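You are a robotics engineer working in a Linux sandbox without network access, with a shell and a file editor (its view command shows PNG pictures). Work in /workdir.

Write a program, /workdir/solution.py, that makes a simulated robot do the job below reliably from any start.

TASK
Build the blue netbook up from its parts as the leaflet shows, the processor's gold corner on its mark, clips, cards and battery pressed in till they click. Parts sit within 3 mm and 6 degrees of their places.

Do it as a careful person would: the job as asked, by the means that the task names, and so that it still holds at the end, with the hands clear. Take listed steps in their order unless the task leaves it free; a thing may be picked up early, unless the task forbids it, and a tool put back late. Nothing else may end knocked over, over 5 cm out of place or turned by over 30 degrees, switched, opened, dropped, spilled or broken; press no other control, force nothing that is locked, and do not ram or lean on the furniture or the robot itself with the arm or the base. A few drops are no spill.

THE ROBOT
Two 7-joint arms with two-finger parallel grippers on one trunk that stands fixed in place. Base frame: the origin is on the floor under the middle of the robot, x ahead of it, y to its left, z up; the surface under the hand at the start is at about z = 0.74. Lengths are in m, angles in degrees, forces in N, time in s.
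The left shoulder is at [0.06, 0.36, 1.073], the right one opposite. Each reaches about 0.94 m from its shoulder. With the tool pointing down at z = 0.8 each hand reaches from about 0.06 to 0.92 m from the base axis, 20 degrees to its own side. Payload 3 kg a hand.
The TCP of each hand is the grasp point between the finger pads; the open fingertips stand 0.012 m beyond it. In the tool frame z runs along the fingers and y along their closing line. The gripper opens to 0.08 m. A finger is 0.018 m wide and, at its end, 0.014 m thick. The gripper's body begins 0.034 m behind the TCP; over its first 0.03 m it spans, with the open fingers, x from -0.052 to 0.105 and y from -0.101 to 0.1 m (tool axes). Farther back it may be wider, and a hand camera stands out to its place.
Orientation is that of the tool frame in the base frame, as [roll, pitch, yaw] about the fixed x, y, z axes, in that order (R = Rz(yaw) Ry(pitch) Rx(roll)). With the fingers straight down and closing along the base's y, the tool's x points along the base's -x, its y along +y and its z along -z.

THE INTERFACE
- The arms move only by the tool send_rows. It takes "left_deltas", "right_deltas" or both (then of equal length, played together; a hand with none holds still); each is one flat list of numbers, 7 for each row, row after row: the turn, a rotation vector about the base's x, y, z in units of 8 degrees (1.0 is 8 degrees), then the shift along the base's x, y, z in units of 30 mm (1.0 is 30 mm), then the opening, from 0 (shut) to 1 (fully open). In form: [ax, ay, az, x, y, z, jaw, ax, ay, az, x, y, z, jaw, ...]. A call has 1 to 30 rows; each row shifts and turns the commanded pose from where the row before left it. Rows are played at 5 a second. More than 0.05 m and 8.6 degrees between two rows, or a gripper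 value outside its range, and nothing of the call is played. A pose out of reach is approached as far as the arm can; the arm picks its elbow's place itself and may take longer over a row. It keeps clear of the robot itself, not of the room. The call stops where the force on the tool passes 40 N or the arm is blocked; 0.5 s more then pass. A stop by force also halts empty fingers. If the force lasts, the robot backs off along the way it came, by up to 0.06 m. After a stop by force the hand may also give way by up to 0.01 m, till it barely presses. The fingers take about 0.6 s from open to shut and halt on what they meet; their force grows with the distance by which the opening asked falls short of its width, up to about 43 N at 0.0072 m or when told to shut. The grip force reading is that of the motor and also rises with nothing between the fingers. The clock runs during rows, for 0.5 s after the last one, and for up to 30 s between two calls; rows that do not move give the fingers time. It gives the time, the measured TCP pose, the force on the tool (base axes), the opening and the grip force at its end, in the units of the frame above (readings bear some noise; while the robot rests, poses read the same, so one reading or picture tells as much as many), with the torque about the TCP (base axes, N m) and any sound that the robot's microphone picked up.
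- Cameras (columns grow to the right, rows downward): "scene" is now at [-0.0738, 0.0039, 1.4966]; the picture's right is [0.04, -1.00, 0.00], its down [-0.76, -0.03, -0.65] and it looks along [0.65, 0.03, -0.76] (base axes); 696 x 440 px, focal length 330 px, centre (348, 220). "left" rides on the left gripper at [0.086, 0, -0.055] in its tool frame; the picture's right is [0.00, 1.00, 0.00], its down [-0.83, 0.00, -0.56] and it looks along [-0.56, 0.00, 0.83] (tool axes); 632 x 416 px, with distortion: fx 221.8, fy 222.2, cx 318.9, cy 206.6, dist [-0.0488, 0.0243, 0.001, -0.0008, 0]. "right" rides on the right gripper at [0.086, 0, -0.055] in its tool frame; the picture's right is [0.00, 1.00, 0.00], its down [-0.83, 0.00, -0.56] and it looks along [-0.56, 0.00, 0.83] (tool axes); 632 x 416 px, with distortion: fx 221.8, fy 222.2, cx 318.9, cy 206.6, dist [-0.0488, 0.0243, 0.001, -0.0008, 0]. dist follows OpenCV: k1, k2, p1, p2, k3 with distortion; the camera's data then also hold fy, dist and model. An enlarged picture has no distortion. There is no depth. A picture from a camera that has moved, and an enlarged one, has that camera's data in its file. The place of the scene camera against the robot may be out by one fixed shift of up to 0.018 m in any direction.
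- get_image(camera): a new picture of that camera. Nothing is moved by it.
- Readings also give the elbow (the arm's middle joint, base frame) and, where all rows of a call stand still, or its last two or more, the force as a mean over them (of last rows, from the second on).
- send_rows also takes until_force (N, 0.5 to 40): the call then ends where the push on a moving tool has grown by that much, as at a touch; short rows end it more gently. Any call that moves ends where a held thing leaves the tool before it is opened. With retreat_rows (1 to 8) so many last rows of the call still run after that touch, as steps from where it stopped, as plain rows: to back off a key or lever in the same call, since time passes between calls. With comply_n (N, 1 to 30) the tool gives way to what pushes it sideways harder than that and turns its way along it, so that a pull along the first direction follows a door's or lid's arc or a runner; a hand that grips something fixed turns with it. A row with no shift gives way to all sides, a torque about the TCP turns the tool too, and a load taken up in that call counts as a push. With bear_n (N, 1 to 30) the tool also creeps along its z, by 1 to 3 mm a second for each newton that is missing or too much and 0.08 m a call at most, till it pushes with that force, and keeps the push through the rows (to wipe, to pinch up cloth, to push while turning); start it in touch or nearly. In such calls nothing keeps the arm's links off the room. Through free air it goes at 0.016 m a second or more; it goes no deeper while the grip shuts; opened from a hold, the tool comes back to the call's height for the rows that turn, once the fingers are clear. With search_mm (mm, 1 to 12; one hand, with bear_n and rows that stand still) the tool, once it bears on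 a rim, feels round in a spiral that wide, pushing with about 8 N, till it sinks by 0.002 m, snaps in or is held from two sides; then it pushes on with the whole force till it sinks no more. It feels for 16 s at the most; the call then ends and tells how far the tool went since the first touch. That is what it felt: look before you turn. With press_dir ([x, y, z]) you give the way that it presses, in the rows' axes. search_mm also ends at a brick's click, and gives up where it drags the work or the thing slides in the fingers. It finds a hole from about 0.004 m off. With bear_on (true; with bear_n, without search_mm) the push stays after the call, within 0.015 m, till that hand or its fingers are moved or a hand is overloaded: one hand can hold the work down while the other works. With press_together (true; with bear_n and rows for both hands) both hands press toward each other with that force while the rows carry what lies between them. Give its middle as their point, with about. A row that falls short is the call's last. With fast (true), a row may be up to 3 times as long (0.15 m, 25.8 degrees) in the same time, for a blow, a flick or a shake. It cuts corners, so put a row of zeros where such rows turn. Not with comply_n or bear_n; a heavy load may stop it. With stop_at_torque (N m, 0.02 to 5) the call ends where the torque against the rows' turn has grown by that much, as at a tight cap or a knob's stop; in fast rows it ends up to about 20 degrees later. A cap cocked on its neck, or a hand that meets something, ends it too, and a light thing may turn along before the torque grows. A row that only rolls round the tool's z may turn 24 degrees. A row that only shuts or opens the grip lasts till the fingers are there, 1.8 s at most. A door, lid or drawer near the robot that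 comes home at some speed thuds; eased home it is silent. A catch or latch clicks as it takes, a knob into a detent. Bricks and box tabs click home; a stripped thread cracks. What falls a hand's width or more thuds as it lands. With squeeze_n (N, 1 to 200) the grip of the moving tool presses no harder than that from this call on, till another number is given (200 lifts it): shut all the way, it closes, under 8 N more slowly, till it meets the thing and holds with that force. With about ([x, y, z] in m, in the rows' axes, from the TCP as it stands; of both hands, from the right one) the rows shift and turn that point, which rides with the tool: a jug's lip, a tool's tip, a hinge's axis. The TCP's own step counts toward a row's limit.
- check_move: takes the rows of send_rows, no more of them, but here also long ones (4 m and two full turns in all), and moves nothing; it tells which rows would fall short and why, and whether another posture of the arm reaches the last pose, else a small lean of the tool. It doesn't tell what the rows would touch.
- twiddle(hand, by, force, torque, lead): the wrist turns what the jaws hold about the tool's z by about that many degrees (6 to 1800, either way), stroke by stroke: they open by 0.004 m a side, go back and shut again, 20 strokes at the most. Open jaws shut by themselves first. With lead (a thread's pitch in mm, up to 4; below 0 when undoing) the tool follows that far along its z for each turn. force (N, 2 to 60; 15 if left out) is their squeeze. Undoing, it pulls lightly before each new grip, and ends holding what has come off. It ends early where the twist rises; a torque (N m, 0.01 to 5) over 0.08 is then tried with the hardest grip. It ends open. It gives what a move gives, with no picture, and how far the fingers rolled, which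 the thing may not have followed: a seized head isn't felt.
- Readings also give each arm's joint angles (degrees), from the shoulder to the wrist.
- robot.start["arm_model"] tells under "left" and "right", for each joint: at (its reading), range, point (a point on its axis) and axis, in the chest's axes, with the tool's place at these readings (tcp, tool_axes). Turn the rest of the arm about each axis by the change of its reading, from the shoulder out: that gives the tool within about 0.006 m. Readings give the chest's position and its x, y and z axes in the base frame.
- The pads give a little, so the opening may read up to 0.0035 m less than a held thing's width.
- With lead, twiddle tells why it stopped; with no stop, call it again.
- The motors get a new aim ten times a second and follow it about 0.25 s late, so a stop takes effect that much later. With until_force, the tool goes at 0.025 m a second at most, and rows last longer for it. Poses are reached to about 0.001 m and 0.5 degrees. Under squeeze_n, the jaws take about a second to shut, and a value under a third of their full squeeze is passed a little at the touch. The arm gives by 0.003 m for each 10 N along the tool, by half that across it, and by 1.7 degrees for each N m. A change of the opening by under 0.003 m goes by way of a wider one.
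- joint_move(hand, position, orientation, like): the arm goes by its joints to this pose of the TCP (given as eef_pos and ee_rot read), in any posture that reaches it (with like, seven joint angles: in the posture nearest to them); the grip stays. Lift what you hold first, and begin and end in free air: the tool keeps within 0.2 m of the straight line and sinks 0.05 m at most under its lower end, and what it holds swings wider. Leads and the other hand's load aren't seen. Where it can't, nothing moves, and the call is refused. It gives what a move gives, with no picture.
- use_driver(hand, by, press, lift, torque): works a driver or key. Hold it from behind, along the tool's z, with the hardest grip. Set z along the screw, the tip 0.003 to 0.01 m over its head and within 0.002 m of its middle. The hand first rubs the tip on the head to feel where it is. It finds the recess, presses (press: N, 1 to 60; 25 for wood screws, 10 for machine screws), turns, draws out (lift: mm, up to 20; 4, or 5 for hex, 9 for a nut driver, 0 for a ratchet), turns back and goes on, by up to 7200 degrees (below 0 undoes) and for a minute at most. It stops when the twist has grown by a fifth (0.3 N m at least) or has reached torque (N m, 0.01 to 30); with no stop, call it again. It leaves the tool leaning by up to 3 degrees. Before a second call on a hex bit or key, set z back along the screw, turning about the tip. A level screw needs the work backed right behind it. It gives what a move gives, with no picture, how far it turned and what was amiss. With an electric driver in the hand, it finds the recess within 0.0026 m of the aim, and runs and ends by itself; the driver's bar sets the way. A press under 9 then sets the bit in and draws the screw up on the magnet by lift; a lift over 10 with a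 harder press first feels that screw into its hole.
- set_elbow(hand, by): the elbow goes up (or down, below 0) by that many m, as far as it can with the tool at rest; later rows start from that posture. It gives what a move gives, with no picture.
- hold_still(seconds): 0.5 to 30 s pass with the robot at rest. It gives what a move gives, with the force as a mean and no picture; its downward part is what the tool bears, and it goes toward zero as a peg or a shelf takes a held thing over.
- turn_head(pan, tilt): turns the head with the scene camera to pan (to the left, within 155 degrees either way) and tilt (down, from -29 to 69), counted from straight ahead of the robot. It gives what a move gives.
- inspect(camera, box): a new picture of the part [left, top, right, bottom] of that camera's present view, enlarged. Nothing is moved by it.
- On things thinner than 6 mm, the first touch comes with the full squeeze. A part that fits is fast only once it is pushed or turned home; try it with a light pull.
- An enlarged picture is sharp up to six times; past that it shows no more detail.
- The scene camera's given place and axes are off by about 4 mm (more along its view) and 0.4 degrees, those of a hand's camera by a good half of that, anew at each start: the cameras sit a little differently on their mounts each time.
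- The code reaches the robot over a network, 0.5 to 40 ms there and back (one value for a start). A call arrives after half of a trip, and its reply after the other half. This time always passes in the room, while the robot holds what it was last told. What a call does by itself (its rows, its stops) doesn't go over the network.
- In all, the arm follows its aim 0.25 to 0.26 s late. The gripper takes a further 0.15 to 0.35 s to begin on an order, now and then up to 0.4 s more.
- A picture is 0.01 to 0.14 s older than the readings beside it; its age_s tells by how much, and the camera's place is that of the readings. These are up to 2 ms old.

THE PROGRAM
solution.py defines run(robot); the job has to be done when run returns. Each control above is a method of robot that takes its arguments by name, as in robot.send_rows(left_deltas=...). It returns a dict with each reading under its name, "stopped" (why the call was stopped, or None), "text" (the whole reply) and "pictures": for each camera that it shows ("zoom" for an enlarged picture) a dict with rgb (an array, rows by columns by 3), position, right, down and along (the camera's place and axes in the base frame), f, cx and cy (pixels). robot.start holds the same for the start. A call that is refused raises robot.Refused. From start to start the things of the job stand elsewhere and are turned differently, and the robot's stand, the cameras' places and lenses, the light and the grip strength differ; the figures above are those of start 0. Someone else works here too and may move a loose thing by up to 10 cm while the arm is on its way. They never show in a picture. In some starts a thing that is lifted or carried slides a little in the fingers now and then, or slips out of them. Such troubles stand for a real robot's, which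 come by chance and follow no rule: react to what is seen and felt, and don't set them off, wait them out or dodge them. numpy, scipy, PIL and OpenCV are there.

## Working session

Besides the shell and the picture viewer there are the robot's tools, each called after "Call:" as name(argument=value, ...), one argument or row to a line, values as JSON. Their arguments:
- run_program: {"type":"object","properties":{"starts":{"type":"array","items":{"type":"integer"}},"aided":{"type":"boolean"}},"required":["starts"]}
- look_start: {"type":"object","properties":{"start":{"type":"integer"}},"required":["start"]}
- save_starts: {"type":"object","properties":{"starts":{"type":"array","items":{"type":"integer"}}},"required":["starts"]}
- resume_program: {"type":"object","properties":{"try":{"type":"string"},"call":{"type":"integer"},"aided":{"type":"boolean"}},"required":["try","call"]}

Start 0 reads:
time_s: 0.0
left_eef_pos: [0.5466, 0.2283, 0.9862]
left_ee_rot: [180.0, 0.0, 180.0]
left_contact_force: [0.3, 0.4, 0.8]
left_moment: [0.04, -0.02, 0.0]
left_width: 0.08
left_grip_force: 0.1
left_joint angles: [9.7, -1.0, 5.5, 133.3, 0.1, 47.7, 15.1]
left_elbow: [0.1322, 0.3391, 1.3889]
right_eef_pos: [0.54, -0.2577, 1.0264]
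right_ee_rot: [180.0, 0.0, -180.0]
right_contact_force: [0.4, 0.6, -0.6]
right_moment: [0.02, 0.01, -0.01]
right_width: 0.0803
right_grip_force: 0.1
right_joint angles: [6.3, -6.7, 5.6, 133.3, 0.8, 53.3, 11.4]
right_elbow: [0.1022, -0.3488, 1.3964]
chest position: [-0.0001, -0.0, 1.0729]
chest axes: [[1.0, 0.0004, 0.0], [-0.0004, 1.0, 0.0], [0.0, 0.0, 1.0]]
head pan, tilt: [2.5, 49.2]
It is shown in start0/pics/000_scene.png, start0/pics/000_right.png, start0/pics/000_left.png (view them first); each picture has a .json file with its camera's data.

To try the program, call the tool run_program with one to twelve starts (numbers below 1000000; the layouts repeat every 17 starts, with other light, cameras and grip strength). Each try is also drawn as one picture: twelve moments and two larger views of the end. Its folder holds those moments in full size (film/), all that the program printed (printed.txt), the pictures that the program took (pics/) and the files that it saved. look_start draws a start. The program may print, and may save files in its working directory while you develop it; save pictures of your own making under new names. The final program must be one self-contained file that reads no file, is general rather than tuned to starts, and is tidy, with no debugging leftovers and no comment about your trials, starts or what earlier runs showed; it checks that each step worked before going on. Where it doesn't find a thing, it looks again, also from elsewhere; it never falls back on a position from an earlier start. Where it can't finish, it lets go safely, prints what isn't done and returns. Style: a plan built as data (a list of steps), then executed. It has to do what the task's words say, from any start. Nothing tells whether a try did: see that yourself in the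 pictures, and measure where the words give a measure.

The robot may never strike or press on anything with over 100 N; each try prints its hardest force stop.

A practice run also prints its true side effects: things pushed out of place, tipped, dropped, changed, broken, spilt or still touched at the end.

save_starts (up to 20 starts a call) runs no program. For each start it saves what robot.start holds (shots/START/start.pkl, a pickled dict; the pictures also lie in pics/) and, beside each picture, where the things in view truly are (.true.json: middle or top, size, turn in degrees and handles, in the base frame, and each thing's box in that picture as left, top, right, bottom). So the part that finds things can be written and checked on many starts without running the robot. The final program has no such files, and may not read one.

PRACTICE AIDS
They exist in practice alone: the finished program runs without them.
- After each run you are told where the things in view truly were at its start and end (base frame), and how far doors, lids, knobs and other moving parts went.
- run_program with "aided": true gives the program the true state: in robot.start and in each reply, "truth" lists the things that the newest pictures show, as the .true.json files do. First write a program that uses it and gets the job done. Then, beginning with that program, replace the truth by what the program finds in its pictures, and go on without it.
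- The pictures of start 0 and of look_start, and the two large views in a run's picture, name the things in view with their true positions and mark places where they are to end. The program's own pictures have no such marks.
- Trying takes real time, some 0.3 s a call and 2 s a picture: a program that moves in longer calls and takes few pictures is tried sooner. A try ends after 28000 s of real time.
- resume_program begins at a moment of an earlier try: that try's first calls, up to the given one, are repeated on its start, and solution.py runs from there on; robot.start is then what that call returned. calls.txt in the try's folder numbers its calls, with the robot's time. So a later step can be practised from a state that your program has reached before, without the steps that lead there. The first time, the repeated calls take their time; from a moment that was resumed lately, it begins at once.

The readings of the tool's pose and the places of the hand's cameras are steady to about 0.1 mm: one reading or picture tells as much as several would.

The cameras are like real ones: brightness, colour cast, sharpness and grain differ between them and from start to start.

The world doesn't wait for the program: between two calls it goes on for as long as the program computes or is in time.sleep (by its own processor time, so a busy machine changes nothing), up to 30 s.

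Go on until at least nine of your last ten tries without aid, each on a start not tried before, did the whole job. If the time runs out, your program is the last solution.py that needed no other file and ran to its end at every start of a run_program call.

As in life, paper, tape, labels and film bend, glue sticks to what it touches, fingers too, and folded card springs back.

```bash
cd /workdir; ls -laR . | head -50; cat start0/pics/*.json; nproc; free -g; python3 -V
```

```text
.:
total 16
drwxr-xr-x  4 agent agent 4096 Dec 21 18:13 .
drwxr-xr-x 22 root  root  4096 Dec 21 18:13 ..
drwxr-xr-x  2 agent agent 4096 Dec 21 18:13 pics
drwxr-xr-x  3 agent agent 4096 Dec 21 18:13 start0

./pics:
total 8
drwxr-xr-x 2 agent agent 4096 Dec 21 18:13 .
drwxr-xr-x 4 agent agent 4096 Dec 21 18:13 ..

./start0:
total 12
drwxr-xr-x 3 agent agent 4096 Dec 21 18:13 .
drwxr-xr-x 4 agent agent 4096 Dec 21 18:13 ..
drwxr-xr-x 2 agent agent 4096 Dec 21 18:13 pics

./start0/pics:
total 1188
drwxr-xr-x 2 agent agent   4096 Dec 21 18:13 .
drwxr-xr-x 3 agent agent   4096 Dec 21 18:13 ..
-rw-r--r-- 1 agent agent    275 Jan  1  1970 000_left.json
-rw-r--r-- 1 agent agent 384156 Jan  1  1970 000_left.png
-rw-r--r-- 1 agent agent    273 Jan  1  1970 000_right.json
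-rw-r--r-- 1 agent agent 368473 Jan  1  1970 000_right.png
-rw-r--r-- 1 agent agent    197 Jan  1  1970 000_scene.json
-rw-r--r-- 1 agent agent 441151 Jan  1  1970 000_scene.png
{"position": [0.4599, 0.2284, 1.0404], "right": [-0.0002, 1.0, -0.0005], "down": [0.8266, 0.0004, 0.5628], "along": [0.5628, -0.0003, -0.8266], "f": 221.8, "cx": 318.9, "cy": 206.6, "fy": 222.2, "dist": [-0.0488, 0.0243, 0.001, -0.0008, 0], "model": "radial", "age_s": 0.026}{"position": [0.4544, -0.2576, 1.0805], "right": [-0.0003, 1.0, -0.0004], "down": [0.8265, 0.0005, 0.563], "along": [0.563, -0.0002, -0.8265], "f": 221.8, "cx": 318.9, "cy": 206.6, "fy": 222.2, "dist": [-0.0488, 0.0243, 0.001, -0.0008, 0], "model": "radial", "age_s": 0.04}{"position": [-0.0738, 0.0039, 1.4966], "right": [0.044, -0.999, 0.0], "down": [-0.7561, -0.0333, -0.6536], "along": [0.6529, 0.0288, -0.7569], "f": 329.8, "cx": 348.0, "cy": 220.0, "age_s": 0.031}2
               total        used        free      shared  buff/cache   available
Mem:               3           0           3           0           0           3
Swap:              0           0           0
Python 3.13.15
```

View /workdir/start0/pics/000_scene.png

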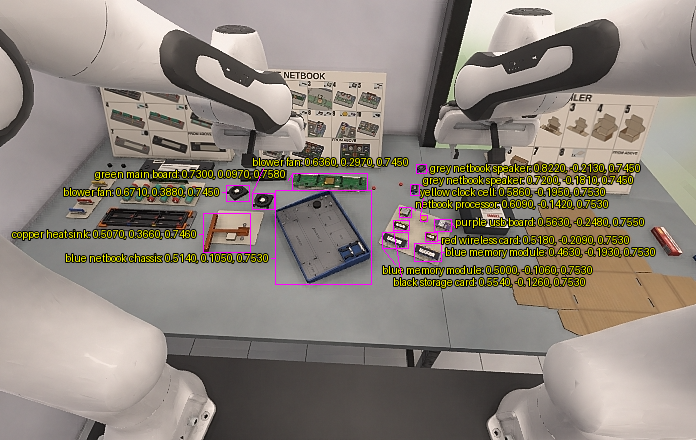

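View /workdir/start0/pics/000_left.png

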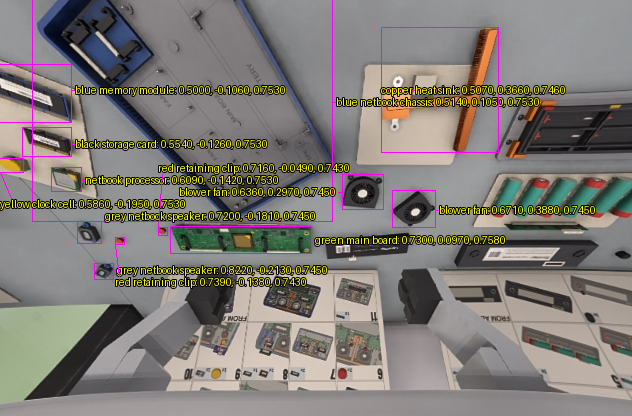

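View /workdir/start0/pics/000_right.png

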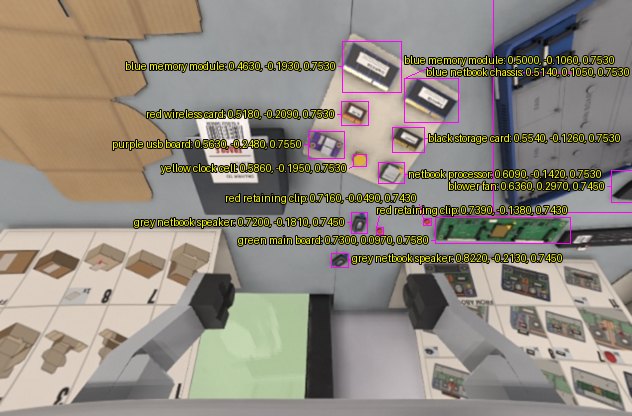

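Call:
save_starts(
  starts=[0,1,2,3,4,5,6,7,8,9,10,11,12,13,14,15,16],
)

```text
shots/0: start.pkl, pics/000_scene.true.json, pics/000_right.true.json, pics/000_left.true.json
shots/1: start.pkl, pics/000_scene.true.json, pics/000_right.true.json, pics/000_left.true.json
shots/2: start.pkl, pics/000_scene.true.json, pics/000_right.true.json, pics/000_left.true.json
shots/3: start.pkl, pics/000_scene.true.json, pics/000_right.true.json, pics/000_left.true.json
shots/4: start.pkl, pics/000_scene.true.json, pics/000_right.true.json, pics/000_left.true.json
shots/5: start.pkl, pics/000_scene.true.json, pics/000_right.true.json, pics/000_left.true.json
shots/6: start.pkl, pics/000_scene.true.json, pics/000_right.true.json, pics/000_left.true.json
shots/7: start.pkl, pics/000_scene.true.json, pics/000_right.true.json, pics/000_left.true.json
shots/8: start.pkl, pics/000_scene.true.json, pics/000_right.true.json, pics/000_left.true.json
shots/9: start.pkl, pics/000_scene.true.json, pics/000_right.true.json, pics/000_left.true.json
shots/10: start.pkl, pics/000_scene.true.json, pics/000_right.true.json, pics/000_left.true.json
shots/11: start.pkl, pics/000_scene.true.json, pics/000_right.true.json, pics/000_left.true.json
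shots/12: start.pkl, pics/000_scene.true.json, pics/000_right.true.json, pics/000_left.true.json
shots/13: start.pkl, pics/000_scene.true.json, pics/000_right.true.json, pics/000_left.true.json
shots/14: start.pkl, pics/000_scene.true.json, pics/000_right.true.json, pics/000_left.true.json
shots/15: start.pkl, pics/000_scene.true.json, pics/000_right.true.json, pics/000_left.true.json
shots/16: start.pkl, pics/000_scene.true.json, pics/000_right.true.json, pics/000_left.true.json
```

```bash
cd /workdir; ls -R shots/0; cat shots/0/pics/000_scene.true.json; echo; cat shots/0/pics/000_left.true.json; echo; python3 -c "
import pickle
s=pickle.load(open('shots/0/start.pkl','rb'))
for k,v in s.items():
    if k!='pictures': print(k,':',v)
    else:
        for c,p in v.items(): print(c,{a:(b if a!='rgb' else b.shape) for a,b in p.items()})
"; pip list 2>/dev/null
```

```text
shots/0:
pics
start.pkl

shots/0/pics:
000_left.json
000_left.png
000_left.true.json
000_right.json
000_right.png
000_right.true.json
000_scene.json
000_scene.png
000_scene.true.json
{"time_s": 0.0, "things": [{"name": "blue netbook chassis", "centre": [0.514, 0.105, 0.753], "size": [0.27, 0.185, 0.027], "yaw": -151.0, "tilt": 0, "foot_top_z": [0.74, 0.767], "box": [275, 190, 371, 284]}, {"name": "green main board", "centre": [0.73, 0.097, 0.758], "size": [0.24, 0.056, 0.013], "yaw": -92.0, "tilt": 0, "foot_top_z": [0.751, 0.764], "box": [292, 173, 367, 190]}, {"name": "netbook processor", "centre": [0.609, -0.142, 0.753], "size": [0.03, 0.03, 0.004], "yaw": -113.0, "tilt": 0, "foot_top_z": [0.751, 0.754], "box": [399, 207, 411, 217]}, {"name": "blower fan", "centre": [0.671, 0.388, 0.745], "size": [0.053, 0.05, 0.01], "yaw": 138.0, "tilt": 0, "foot_top_z": [0.74, 0.75], "box": [226, 185, 249, 201]}, {"name":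 "blower fan", "centre": [0.636, 0.297, 0.745], "size": [0.053, 0.05, 0.01], "yaw": -97.0, "tilt": 0, "foot_top_z": [0.74, 0.75], "box": [252, 193, 274, 209]}, {"name": "copper heat sink", "centre": [0.507, 0.366, 0.746], "size": [0.132, 0.112, 0.015], "yaw": 6.0, "tilt": 5, "foot_top_z": [0.734, 0.759], "box": [203, 213, 250, 252]}, {"name": "purple usb board", "centre": [0.563, -0.248, 0.755], "size": [0.046, 0.026, 0.007], "yaw": -113.0, "tilt": 0, "foot_top_z": [0.751, 0.758], "box": [434, 219, 451, 231]}, {"name": "yellow clock cell", "centre": [0.586, -0.195, 0.753], "size": [0.02, 0.02, 0.004], "yaw": -113.0, "tilt": 0, "foot_top_z": [0.751, 0.755], "box": [420, 215, 427, 221]}, {"name": "grey netbook speaker", "centre": [0.72, -0.181, 0.745], "size": [0.048, 0.022, 0.01], "yaw": 168.0, "tilt": 0, "foot_top_z": [0.74, 0.75], "box": [410, 184, 419, 195]}, {"name": "grey netbook speaker", "centre": [0.822, -0.213, 0.745], "size": [0.048, 0.022, 0.01], "yaw": 136.0, "tilt": 0, "foot_top_z": [0.74, 0.75], "box": [416, 164, 426, 173]}, {"name": "red retaining clip", "centre": [0.739, -0.138, 0.743], "size": [0.012, 0.012, 0.006], "yaw": 15.0, "tilt": 0, "foot_top_z": [0.74, 0.746]}, {"name": "red retaining clip", "centre": [0.716, -0.049, 0.743], "size": [0.012, 0.012, 0.006], "yaw": 76.0, "tilt": 0, "foot_top_z": [0.74, 0.746]}, {"name": "blue memory module", "centre": [0.5, -0.106, 0.753], "size": [0.068, 0.03, 0.004], "yaw": -113.0, "tilt": 0, "foot_top_z": [0.751, 0.755], "box": [382, 232, 408, 248]}, {"name": "blue memory module", "centre": [0.463, -0.193, 0.753], "size": [0.068, 0.03, 0.004], "yaw": -113.0, "tilt": 0, "foot_top_z": [0.751, 0.755], "box": [414, 243, 441, 261]}, {"name": "black storage card", "centre": [0.554, -0.126, 0.753], "size": [0.042, 0.022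, 0.004], "yaw": -113.0, "tilt": 0, "foot_top_z": [0.751, 0.755], "box": [393, 220, 409, 230]}, {"name": "red wireless card", "centre": [0.518, -0.209, 0.753], "size": [0.03, 0.022, 0.004], "yaw": -113.0, "tilt": 0, "foot_top_z": [0.751, 0.755], "box": [425, 232, 437, 241]}]}
{"time_s": 0.0, "things": [{"name": "blue netbook chassis", "centre": [0.514, 0.105, 0.753], "size": [0.27, 0.185, 0.027], "yaw": -151.0, "tilt": 0, "foot_top_z": [0.74, 0.767], "box": [32, -16, 332, 221]}, {"name": "green main board", "centre": [0.73, 0.097, 0.758], "size": [0.24, 0.056, 0.013], "yaw": -92.0, "tilt": 0, "foot_top_z": [0.751, 0.764], "box": [170, 226, 311, 253]}, {"name": "netbook processor", "centre": [0.609, -0.142, 0.753], "size": [0.03, 0.03, 0.004], "yaw": -113.0, "tilt": 0, "foot_top_z": [0.751, 0.754], "box": [51, 167, 81, 191]}, {"name": "blower fan", "centre": [0.671, 0.388, 0.745], "size": [0.053, 0.05, 0.01], "yaw": 138.0, "tilt": 0, "foot_top_z": [0.74, 0.75], "box": [392, 190, 435, 227]}, {"name": "blower fan", "centre": [0.636, 0.297, 0.745], "size": [0.053, 0.05, 0.01], "yaw": -97.0, "tilt": 0, "foot_top_z": [0.74, 0.75], "box": [342, 174, 383, 209]}, {"name": "copper heat sink", "centre": [0.507, 0.366, 0.746], "size": [0.132, 0.112, 0.015], "yaw": 6.0, "tilt": 5, "foot_top_z": [0.734, 0.759], "box": [381, 27, 498, 152]}, {"name": "purple usb board", "centre": [0.563, -0.248, 0.755], "size": [0.046, 0.026, 0.007], "yaw": -113.0, "tilt": 0, "foot_top_z": [0.751, 0.758]}, {"name": "yellow clock cell", "centre": [0.586, -0.195, 0.753], "size": [0.02, 0.02, 0.004], "yaw": -113.0, "tilt": 0, "foot_top_z": [0.751, 0.755], "box": [-1, 158, 23, 172]}, {"name": "grey netbook speaker", "centre": [0.72, -0.181, 0.745], "size": [0.048, 0.022, 0.01], "yaw": 168.0, "tilt": 0, "foot_top_z":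 [0.74, 0.75], "box": [77, 221, 101, 243]}, {"name": "grey netbook speaker", "centre": [0.822, -0.213, 0.745], "size": [0.048, 0.022, 0.01], "yaw": 136.0, "tilt": 0, "foot_top_z": [0.74, 0.75], "box": [94, 263, 113, 279]}, {"name": "red retaining clip", "centre": [0.739, -0.138, 0.743], "size": [0.012, 0.012, 0.006], "yaw": 15.0, "tilt": 0, "foot_top_z": [0.74, 0.746], "box": [115, 237, 124, 244]}, {"name": "red retaining clip", "centre": [0.716, -0.049, 0.743], "size": [0.012, 0.012, 0.006], "yaw": 76.0, "tilt": 0, "foot_top_z": [0.74, 0.746], "box": [158, 227, 167, 235]}, {"name": "blue memory module", "centre": [0.5, -0.106, 0.753], "size": [0.068, 0.03, 0.004], "yaw": -113.0, "tilt": 0, "foot_top_z": [0.751, 0.755], "box": [-23, 64, 71, 122]}, {"name": "blue memory module", "centre": [0.463, -0.193, 0.753], "size": [0.068, 0.03, 0.004], "yaw": -113.0, "tilt": 0, "foot_top_z": [0.751, 0.755]}, {"name": "black storage card", "centre": [0.554, -0.126, 0.753], "size": [0.042, 0.022, 0.004], "yaw": -113.0, "tilt": 0, "foot_top_z": [0.751, 0.755], "box": [22, 127, 71, 156]}, {"name": "red wireless card", "centre": [0.518, -0.209, 0.753], "size": [0.03, 0.022, 0.004], "yaw": -113.0, "tilt": 0, "foot_top_z": [0.751, 0.755]}]}
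stopped : None
text : time_s: 0.0
left_eef_pos: [0.5466, 0.2283, 0.9862]
left_ee_rot: [180.0, 0.0, 180.0]
left_contact_force: [0.3, 0.4, 0.8]
left_moment: [0.04, -0.02, 0.0]
left_width: 0.08
left_grip_force: 0.1
left_joint angles: [9.7, -1.0, 5.5, 133.3, 0.1, 47.7, 15.1]
left_elbow: [0.1322, 0.3391, 1.3889]
right_eef_pos: [0.54, -0.2577, 1.0264]
right_ee_rot: [180.0, 0.0, -180.0]
right_contact_force: [0.4, 0.6, -0.6]
right_moment: [0.02, 0.01, -0.01]
right_width: 0.0803
right_grip_force: 0.1
right_joint angles: [6.3, -6.7, 5.6, 133.3, 0.8, 53.3, 11.4]
right_elbow: [0.1022, -0.3488, 1.3964]
chest position: [-0.0001, -0.0, 1.0729]
chest axes: [[1.0, 0.0004, 0.0], [-0.0004, 1.0, 0.0], [0.0, 0.0, 1.0]]
head pan, tilt: [2.5, 49.2]
time_s : 0.0
left_eef_pos : [0.5466, 0.2283, 0.9862]
left_ee_rot : [180.0, 0.0, 180.0]
left_contact_force : [0.3, 0.4, 0.8]
left_moment : [0.04, -0.02, 0.0]
left_width : 0.08
left_grip_force : 0.1
left_joint angles : [9.7, -1.0, 5.5, 133.3, 0.1, 47.7, 15.1]
left_elbow : [0.1322, 0.3391, 1.3889]
right_eef_pos : [0.54, -0.2577, 1.0264]
right_ee_rot : [180.0, 0.0, -180.0]
right_contact_force : [0.4, 0.6, -0.6]
right_moment : [0.02, 0.01, -0.01]
right_width : 0.0803
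right_grip_force : 0.1
right_joint angles : [6.3, -6.7, 5.6, 133.3, 0.8, 53.3, 11.4]
right_elbow : [0.1022, -0.3488, 1.3964]
chest position : [-0.0001, -0.0, 1.0729]
chest axes : [[1.0, 0.0004, 0.0], [-0.0004, 1.0, 0.0], [0.0, 0.0, 1.0]]
head pan, tilt : [2.5, 49.2]
scene {'position': array([-0.0738,  0.0039,  1.4966]), 'right': array([ 0.044, -0.999,  0.   ]), 'down': array([-0.7561, -0.0333, -0.6536]), 'along': array([ 0.6529,  0.0288, -0.7569]), 'f': 329.8, 'cx': 348.0, 'cy': 220.0, 'age_s': 0.031, 'rgb': (440, 696, 3)}
right {'position': array([ 0.4544, -0.2576,  1.0805]), 'right': array([-3.e-04,  1.e+00, -4.e-04]), 'down': array([8.265e-01, 5.000e-04, 5.630e-01]), 'along': array([ 5.630e-01, -2.000e-04, -8.265e-01]), 'f': 221.8, 'cx': 318.9, 'cy': 206.6, 'fy': 222.2, 'dist': array([-0.0488,  0.0243,  0.001 , -0.0008,  0.    ]), 'model': 'radial', 'age_s': 0.04, 'rgb': (416, 632, 3)}
left {'position': array([0.4599, 0.2284, 1.0404]), 'right': array([-2.e-04,  1.e+00, -5.e-04]), 'down': array([8.266e-01, 4.000e-04, 5.628e-01]), 'along': array([ 5.628e-01, -3.000e-04, -8.266e-01]), 'f': 221.8, 'cx': 318.9, 'cy': 206.6, 'fy': 222.2, 'dist': array([-0.0488,  0.0243,  0.001 , -0.0008,  0.    ]), 'model': 'radial', 'age_s': 0.026, 'rgb': (416, 632, 3)}
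arm_model : {'left': {'at': [9.67, -1.04, 5.5, 133.34, 0.13, 47.7, 15.11], 'range': [[-164.0, 164.0], [-99.0, 99.0], [-164.0, 164.0], [6.0, 174.0], [-164.0, 164.0], [-33.0, 179.0], [-209.0, 119.0]], 'point': [[0.06, 0.36, 0.0], [0.06, 0.36, 0.0], [0.0543, 0.361, 0.3159], [0.134, 0.3394, 0.3174], [0.4617, 0.2508, 0.12], [0.4617, 0.2508, 0.12], [0.5467, 0.228, 0.013]], 'axis': [[0.0, 0.0, -1.0], [0.168, 0.9858, 0.0], [0.0179, -0.0031, -0.9998], [0.2617, 0.9651, 0.0017], [-0.7141, 0.1924, 0.6731], [0.2602, 0.9656, 0.0], [0.0, 0.0, 1.0]], 'slides': [False, False, False, False, False, False, False], 'tcp': [0.5467, 0.228, -0.087], 'tool_axes': [[-1.0, -0.0004, 0.0], [-0.0004, 1.0, 0.0], [0.0, 0.0, -1.0]]}, 'right': {'at': [6.28, -6.68, 5.62, 133.33, 0.82, 53.32, 11.36], 'range': [[-164.0, 164.0], [-99.0, 99.0], [-164.0, 164.0], [6.0, 174.0], [-164.0, 164.0], [-33.0, 179.0], [-209.0, 119.0]], 'point': [[0.06, -0.36, 0.0], [0.06, -0.36, 0.0], [0.0234, -0.364, 0.3139], [0.1036, -0.3471, 0.3234], [0.4536, -0.2754, 0.1602], [0.4536, -0.2754, 0.1602], [0.5399, -0.2581, 0.0532]], 'axis': [[0.0, 0.0, 1.0], [-0.1094, 0.994, 0.0], [-0.1157, -0.0127, 0.9932], [-0.2056, 0.9786, -0.0114], [0.7863, 0.1582, -0.5973], [-0.1973, 0.9804, 0.0], [0.0001, 0.0, -1.0]], 'slides': [False, False, False, False, False, False, False], 'tcp': [0.5399, -0.2581, -0.0468], 'tool_axes': [[-1.0, -0.0003, -0.0001], [-0.0003, 1.0, 0.0], [0.0001, 0.0, -1.0]]}}
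```

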